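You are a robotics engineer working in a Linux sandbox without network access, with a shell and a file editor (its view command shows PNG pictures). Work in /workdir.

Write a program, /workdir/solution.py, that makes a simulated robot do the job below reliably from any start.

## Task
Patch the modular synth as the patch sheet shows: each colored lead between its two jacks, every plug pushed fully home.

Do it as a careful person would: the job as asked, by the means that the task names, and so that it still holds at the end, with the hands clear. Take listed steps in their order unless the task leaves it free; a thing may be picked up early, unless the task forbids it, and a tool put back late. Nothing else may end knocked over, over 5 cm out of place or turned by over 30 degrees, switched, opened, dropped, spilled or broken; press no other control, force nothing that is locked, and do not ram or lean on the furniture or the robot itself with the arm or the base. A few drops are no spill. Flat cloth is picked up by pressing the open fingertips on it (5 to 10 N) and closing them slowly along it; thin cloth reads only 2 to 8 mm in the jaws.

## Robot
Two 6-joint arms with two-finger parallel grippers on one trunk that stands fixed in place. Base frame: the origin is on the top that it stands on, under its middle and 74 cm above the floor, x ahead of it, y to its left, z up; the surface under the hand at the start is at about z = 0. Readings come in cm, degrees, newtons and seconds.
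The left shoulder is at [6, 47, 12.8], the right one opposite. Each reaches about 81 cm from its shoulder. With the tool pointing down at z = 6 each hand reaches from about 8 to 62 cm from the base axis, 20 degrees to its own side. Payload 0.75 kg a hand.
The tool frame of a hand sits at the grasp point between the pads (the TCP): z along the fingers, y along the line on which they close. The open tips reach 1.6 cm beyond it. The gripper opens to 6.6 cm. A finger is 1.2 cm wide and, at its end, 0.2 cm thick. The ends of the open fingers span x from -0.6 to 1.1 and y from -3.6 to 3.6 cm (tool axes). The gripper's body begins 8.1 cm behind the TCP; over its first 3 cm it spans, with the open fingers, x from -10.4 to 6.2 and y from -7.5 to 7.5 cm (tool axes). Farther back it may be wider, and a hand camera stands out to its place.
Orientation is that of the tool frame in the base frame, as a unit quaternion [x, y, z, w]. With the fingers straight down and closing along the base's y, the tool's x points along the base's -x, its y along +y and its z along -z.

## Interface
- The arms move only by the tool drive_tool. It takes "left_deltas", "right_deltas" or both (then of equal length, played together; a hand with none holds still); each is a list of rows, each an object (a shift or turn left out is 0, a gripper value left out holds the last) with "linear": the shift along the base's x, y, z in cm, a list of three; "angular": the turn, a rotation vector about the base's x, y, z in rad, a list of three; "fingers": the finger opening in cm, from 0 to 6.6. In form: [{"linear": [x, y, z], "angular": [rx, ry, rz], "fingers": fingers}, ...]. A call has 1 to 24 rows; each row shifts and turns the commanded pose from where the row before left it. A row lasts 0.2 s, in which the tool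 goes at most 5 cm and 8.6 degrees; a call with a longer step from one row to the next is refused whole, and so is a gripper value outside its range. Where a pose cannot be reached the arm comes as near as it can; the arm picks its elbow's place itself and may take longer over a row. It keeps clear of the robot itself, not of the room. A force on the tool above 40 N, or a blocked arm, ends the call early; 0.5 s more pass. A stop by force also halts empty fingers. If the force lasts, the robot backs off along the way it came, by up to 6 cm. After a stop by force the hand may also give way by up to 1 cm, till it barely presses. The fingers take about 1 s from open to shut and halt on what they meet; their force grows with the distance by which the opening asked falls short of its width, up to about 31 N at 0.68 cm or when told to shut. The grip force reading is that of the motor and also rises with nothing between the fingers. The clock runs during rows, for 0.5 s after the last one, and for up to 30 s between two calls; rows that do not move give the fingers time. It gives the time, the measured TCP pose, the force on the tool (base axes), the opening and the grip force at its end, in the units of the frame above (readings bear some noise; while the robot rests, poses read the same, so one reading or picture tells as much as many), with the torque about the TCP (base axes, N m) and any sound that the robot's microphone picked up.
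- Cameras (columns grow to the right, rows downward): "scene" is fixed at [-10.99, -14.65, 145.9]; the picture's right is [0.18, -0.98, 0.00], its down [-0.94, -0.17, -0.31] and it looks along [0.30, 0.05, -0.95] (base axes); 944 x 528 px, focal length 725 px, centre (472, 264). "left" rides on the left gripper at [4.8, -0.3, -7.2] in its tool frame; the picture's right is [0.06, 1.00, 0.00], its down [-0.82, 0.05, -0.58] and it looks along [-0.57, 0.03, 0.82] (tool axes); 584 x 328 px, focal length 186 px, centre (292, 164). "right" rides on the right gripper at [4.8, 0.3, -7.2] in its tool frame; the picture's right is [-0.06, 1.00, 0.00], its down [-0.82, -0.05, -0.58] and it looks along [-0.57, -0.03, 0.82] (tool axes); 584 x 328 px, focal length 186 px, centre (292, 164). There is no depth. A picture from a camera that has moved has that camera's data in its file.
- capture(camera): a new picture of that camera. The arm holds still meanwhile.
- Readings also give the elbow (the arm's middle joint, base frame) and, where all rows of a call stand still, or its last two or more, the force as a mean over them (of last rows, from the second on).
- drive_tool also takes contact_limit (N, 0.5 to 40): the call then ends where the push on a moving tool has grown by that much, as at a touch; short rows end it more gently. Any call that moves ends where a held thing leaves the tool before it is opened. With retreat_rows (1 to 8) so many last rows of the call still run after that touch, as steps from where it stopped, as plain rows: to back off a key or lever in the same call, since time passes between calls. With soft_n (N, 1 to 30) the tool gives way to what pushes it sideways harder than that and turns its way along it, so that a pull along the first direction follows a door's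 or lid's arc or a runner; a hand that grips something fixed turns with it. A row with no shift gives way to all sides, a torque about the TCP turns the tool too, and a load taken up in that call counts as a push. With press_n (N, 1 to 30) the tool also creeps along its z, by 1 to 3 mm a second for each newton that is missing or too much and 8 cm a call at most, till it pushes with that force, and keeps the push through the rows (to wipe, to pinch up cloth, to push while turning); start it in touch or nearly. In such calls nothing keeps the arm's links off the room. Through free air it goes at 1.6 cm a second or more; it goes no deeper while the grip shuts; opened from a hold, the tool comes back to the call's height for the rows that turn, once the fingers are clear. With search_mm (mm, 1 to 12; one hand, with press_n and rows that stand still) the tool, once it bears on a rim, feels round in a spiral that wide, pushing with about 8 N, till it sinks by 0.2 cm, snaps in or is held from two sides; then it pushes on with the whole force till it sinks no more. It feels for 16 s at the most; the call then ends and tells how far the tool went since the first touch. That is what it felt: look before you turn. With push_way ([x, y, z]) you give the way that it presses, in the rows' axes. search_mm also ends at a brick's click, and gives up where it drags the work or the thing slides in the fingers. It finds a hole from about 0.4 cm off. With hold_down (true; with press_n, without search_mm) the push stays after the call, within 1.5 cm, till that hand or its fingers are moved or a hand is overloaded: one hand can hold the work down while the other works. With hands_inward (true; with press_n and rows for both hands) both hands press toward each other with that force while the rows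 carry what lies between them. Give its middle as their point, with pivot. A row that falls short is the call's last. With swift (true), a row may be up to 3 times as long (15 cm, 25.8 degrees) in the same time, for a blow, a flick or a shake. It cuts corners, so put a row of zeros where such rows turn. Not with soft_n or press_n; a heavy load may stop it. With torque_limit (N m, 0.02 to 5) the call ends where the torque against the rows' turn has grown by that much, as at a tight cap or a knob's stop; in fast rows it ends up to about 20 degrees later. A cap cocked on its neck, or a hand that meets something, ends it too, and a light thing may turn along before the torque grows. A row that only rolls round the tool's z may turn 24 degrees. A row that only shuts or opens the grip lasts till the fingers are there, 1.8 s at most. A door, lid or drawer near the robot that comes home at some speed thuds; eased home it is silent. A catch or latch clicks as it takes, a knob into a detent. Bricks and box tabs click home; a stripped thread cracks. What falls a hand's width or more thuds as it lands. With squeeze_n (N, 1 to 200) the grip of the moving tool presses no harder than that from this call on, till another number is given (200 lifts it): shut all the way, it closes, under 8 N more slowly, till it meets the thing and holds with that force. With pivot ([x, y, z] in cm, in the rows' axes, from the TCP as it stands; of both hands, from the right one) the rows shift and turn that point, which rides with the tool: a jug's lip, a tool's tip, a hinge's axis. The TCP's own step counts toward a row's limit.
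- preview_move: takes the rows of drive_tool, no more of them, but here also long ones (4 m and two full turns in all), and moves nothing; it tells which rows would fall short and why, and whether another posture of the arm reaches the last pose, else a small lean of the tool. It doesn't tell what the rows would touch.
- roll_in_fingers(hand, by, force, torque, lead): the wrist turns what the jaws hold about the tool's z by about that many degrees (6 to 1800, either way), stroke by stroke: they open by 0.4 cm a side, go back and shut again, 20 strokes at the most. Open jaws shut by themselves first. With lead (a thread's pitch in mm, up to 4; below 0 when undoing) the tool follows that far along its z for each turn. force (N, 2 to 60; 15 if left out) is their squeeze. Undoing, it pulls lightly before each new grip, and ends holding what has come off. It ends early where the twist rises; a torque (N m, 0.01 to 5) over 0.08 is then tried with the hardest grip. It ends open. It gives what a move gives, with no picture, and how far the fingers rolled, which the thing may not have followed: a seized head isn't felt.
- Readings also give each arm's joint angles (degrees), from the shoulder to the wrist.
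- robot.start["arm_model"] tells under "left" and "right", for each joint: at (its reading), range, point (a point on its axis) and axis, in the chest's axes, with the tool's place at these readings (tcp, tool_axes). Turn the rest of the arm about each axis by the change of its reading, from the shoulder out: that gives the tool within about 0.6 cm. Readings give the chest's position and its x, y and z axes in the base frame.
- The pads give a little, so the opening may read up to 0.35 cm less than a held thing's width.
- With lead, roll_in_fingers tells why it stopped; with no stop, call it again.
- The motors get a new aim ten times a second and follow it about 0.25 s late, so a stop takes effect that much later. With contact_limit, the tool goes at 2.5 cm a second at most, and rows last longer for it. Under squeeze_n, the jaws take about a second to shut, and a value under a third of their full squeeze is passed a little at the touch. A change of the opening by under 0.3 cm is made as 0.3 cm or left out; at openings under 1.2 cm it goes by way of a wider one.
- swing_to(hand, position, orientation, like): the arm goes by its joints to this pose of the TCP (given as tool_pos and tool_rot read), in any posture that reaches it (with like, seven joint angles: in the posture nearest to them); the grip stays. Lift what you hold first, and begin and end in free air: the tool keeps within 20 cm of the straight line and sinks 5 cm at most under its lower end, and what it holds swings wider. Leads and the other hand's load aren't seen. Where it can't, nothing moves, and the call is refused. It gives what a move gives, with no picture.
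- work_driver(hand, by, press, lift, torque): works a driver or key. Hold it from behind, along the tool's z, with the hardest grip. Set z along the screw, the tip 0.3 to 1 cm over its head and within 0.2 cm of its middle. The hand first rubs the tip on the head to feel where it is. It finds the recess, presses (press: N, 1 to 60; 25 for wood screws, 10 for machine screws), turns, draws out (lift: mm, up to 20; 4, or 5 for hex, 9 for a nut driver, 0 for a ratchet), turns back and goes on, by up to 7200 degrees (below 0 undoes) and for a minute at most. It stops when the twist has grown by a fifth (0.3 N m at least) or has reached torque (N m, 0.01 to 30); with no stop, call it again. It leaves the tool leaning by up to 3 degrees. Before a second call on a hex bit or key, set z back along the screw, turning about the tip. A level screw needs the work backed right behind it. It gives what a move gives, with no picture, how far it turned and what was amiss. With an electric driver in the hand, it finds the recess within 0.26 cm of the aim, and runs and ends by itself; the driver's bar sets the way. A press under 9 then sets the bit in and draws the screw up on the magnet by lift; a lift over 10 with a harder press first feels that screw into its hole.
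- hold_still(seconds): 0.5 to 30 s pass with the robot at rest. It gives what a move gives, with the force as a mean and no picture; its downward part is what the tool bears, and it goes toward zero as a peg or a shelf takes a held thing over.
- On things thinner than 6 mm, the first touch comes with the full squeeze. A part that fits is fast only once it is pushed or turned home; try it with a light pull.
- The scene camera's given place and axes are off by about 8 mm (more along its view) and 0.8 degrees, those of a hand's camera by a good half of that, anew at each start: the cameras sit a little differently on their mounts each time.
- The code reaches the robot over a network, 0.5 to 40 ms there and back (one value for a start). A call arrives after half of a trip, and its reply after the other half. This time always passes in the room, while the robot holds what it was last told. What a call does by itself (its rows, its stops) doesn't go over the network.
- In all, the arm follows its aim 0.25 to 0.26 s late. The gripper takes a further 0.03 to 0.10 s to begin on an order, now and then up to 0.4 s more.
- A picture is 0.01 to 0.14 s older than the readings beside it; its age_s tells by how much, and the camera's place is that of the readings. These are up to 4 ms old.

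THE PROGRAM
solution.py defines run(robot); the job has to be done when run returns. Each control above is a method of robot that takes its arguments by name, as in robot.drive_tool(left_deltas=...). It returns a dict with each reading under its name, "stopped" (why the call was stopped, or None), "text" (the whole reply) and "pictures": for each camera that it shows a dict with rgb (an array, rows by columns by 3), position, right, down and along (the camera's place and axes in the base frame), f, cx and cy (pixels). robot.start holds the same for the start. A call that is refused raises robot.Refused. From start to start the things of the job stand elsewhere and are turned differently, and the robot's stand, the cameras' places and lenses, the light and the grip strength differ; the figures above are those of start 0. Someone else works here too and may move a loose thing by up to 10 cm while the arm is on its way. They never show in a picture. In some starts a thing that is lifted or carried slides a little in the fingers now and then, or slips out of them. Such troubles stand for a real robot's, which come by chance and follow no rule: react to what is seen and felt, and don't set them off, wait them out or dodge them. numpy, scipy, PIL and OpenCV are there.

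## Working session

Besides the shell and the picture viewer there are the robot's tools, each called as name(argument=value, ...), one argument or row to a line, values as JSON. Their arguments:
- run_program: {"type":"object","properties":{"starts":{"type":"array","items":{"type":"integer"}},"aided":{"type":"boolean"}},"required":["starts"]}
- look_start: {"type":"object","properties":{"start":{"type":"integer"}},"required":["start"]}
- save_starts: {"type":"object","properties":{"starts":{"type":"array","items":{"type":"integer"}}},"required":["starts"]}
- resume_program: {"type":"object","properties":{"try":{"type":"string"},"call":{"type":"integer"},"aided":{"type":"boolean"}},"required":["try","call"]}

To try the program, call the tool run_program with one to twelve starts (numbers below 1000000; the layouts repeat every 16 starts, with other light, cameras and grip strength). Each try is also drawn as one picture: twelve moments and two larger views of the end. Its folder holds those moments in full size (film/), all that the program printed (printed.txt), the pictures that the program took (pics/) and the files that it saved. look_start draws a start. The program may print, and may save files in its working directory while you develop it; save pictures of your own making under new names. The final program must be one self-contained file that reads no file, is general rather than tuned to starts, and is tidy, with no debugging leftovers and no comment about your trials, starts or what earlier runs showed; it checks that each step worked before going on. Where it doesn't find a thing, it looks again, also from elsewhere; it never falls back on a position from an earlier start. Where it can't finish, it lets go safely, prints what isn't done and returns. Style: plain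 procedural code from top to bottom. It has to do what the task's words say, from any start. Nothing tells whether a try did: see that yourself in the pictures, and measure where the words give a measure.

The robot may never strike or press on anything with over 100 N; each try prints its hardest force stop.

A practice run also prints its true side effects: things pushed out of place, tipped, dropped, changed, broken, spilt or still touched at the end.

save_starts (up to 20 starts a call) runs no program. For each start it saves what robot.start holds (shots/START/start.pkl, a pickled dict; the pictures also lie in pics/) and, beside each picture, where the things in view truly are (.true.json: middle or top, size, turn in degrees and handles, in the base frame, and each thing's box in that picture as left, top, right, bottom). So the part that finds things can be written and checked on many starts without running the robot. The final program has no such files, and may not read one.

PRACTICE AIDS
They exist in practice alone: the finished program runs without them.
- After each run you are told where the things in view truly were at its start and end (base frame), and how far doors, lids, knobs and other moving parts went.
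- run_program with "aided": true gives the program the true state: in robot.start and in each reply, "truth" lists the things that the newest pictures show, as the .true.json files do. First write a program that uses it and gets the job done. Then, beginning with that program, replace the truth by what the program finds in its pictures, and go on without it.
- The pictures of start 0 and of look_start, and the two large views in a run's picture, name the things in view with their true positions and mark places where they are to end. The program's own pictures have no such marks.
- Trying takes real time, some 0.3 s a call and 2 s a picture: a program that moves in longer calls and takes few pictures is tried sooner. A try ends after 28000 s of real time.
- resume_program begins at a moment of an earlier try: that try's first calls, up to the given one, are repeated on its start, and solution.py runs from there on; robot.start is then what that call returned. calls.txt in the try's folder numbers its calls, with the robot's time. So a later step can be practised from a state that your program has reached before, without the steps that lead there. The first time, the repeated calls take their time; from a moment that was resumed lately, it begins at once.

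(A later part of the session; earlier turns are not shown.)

View /workdir/v/m.png

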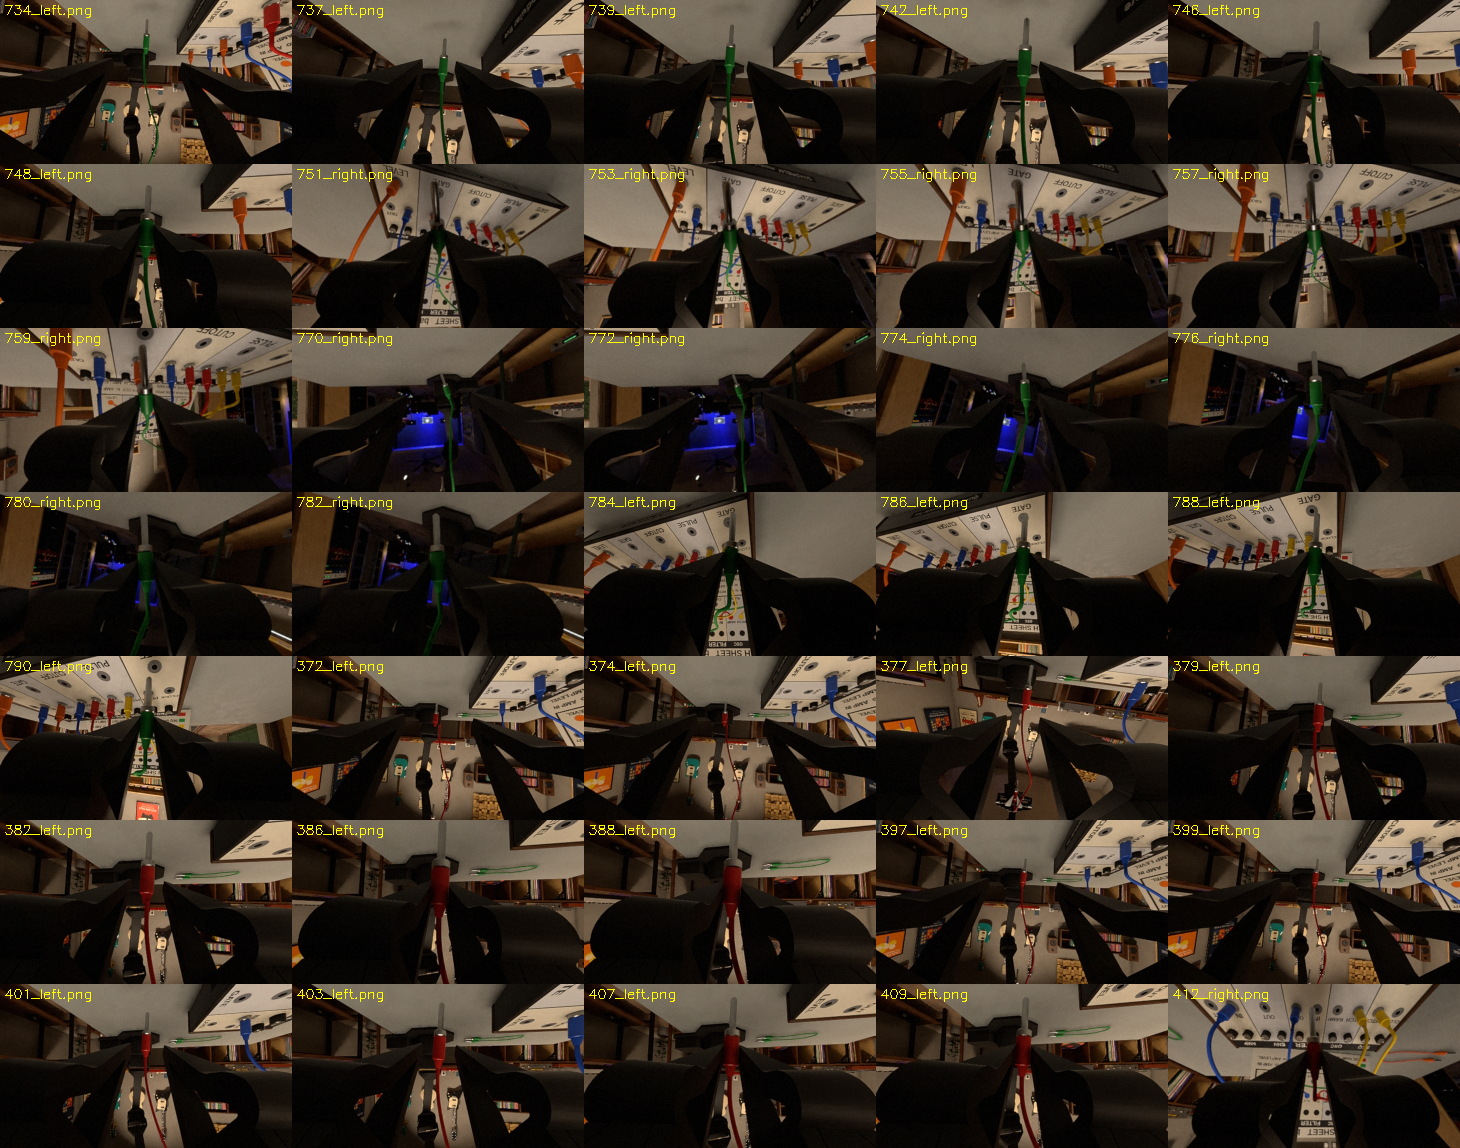

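View /workdir/v/m2.png

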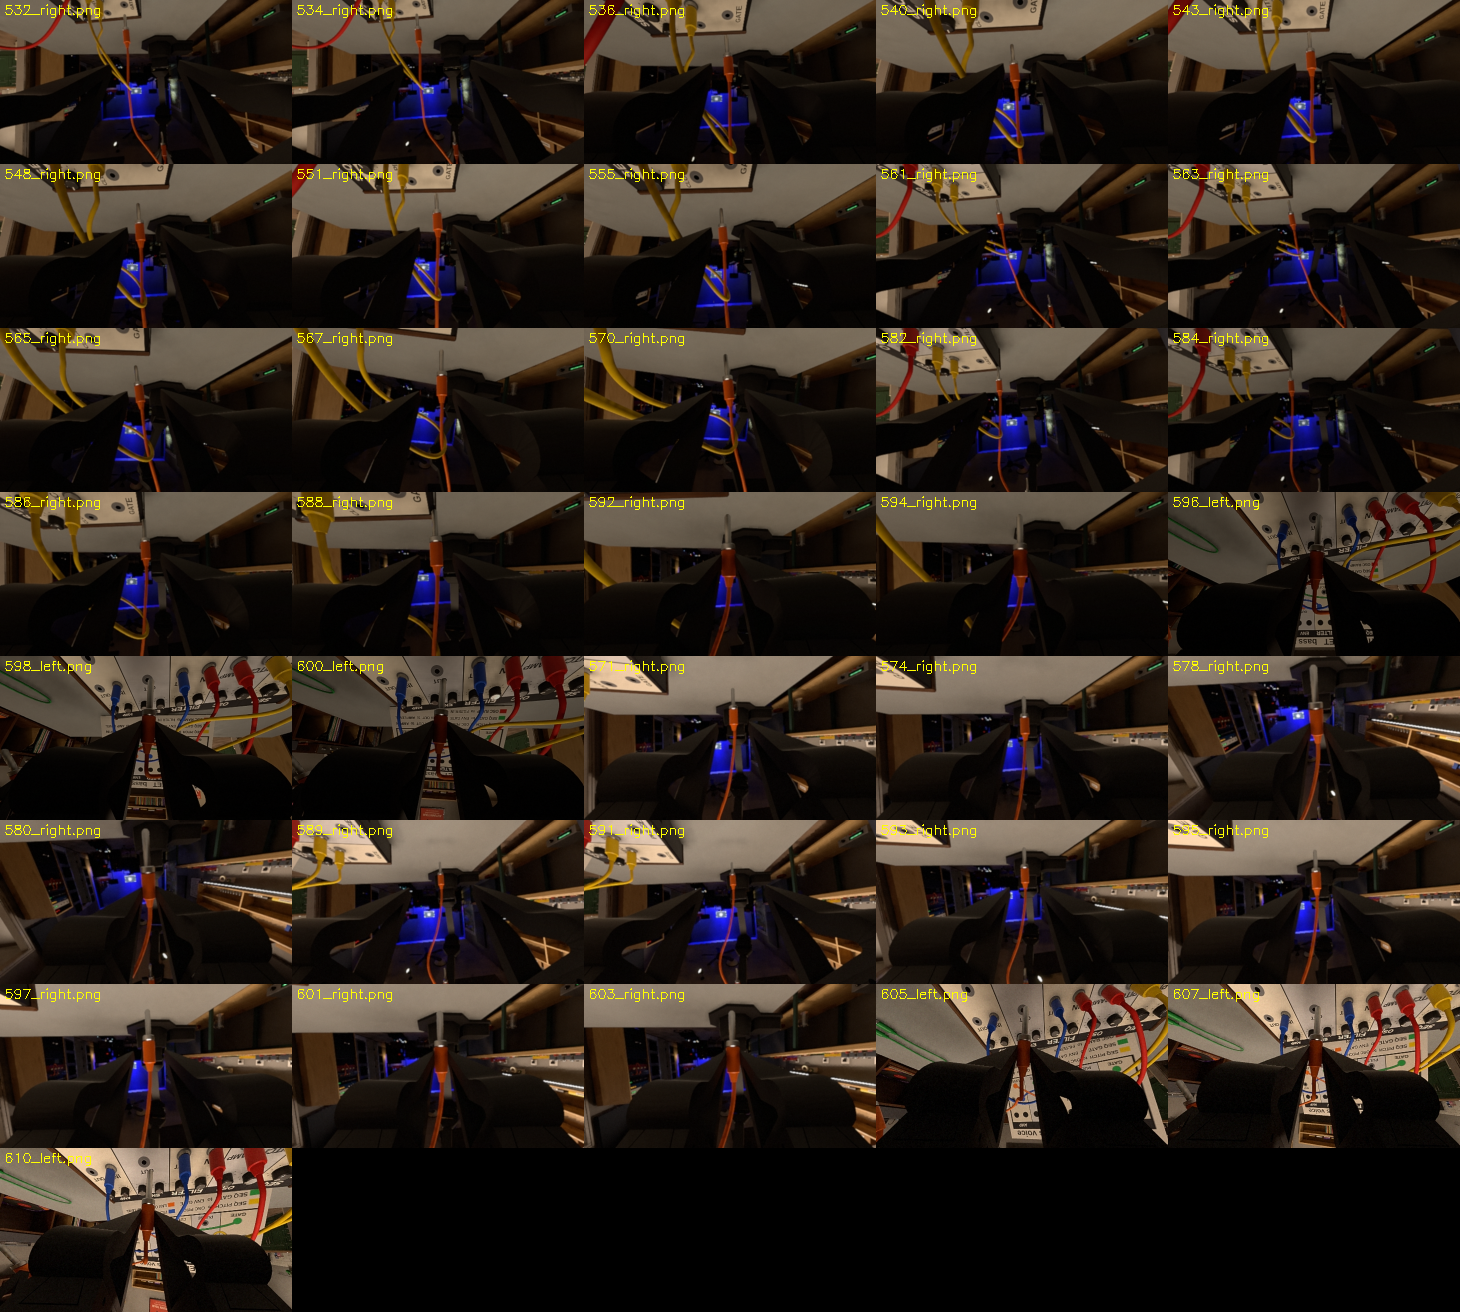

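View /workdir/v/m3.png

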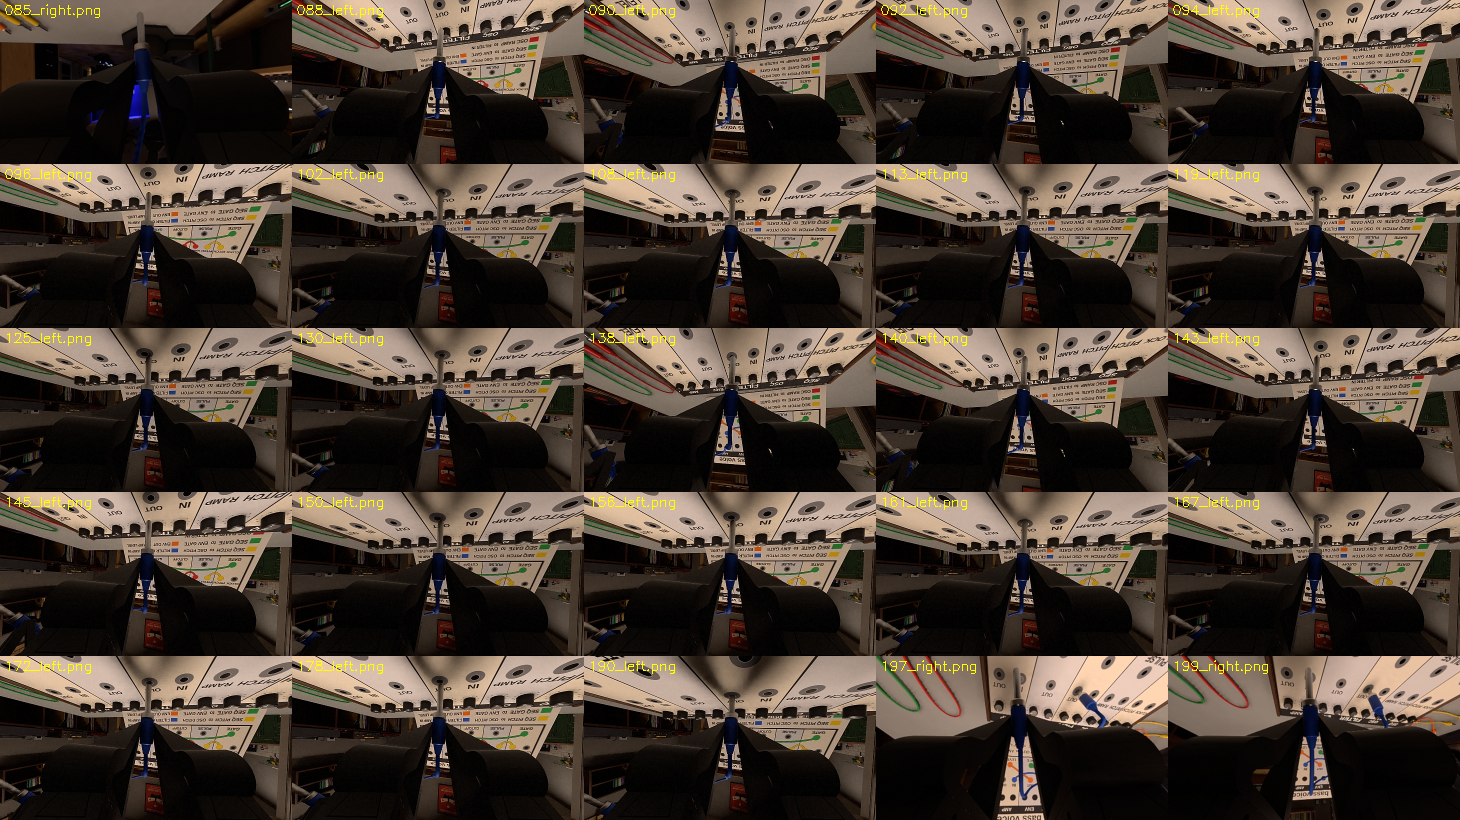

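```bash
cd /workdir && for d in runs/034_* runs/035_*; do cmp -s solution.py $d/solution.py || echo "differs: $d"; done; grep -nE "^(import|from) " solution.py; grep -nE "open\(|pickle|truth|dev\(|snap\(|checkpoint|trial|earlier run|TODO" solution.py; grep -n "#" solution.py; tail -22 solution.py
```

```text
7:import functools
8:import itertools
10:import cv2
11:import numpy as np
12:from scipy.spatial.transform import Rotation
19:# Arm: joint ranges kept to, half the play that friction leaves, and the give of each joint (degrees per N m).
27:# Panel frame: origin in the middle of the panel's face, x toward the knobs, y to the left.
37:# The sheet leans back and shows the panel's layout at this scale, with its middle this far up the slope.
40:# A plug is a pair: the root of its pin and the way that the pin points.
43:# At this height a hand passes over the loops of patched leads.
45:# No new step is begun after this many seconds.
47:# The leads' colours: hue, its tolerance, and the least saturation.
51:# What the program knows: the last readings, the estimates, and which plugs are held, standing in jacks or home.
55:# Geometry and the arms' model
213:# Clearances and motion
446:# Seeing the panel, and calibration
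629:    # The modules look alike, so a match may be off by one.
709:# Seeing plugs
913:# Reading the patch sheet
973:# Finding and gripping plugs
1233:# Putting plugs into jacks
1496:# The job as a whole
1529:    # The estimate holds the synth's x, y and yaw, which are all but unknown, and then each arm's errors.
1541:        # The fingertips lie within millimetres of where they are read, which ties the joints' offsets together.
                key=lambda order: sum(trouble(colour, frozenset(order[:k])) for k, colour in enumerate(order)))
    S.update(standing={}, home={})
    return order


def run(robot):
    begin(robot)
    patch = study()
    if patch is None:
        print('Not done: the synth or its patch sheet could not be made out, so no lead is patched.')
        patch = {}
    undone = order = plan_order(patch)
    for _ in range(3):
        if undone:
            for colour in undone:
                patch_lead(colour, patch[colour])
            inspect()
            undone = [colour for colour in order if not all(S['home'].get(jack) for jack in patch[colour])]
    for hand in HANDS:
        park(hand)
    for colour in undone:
        print('Not done: the %s lead is not seen to be home in %s and %s.' % (colour, *patch[colour]))
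```

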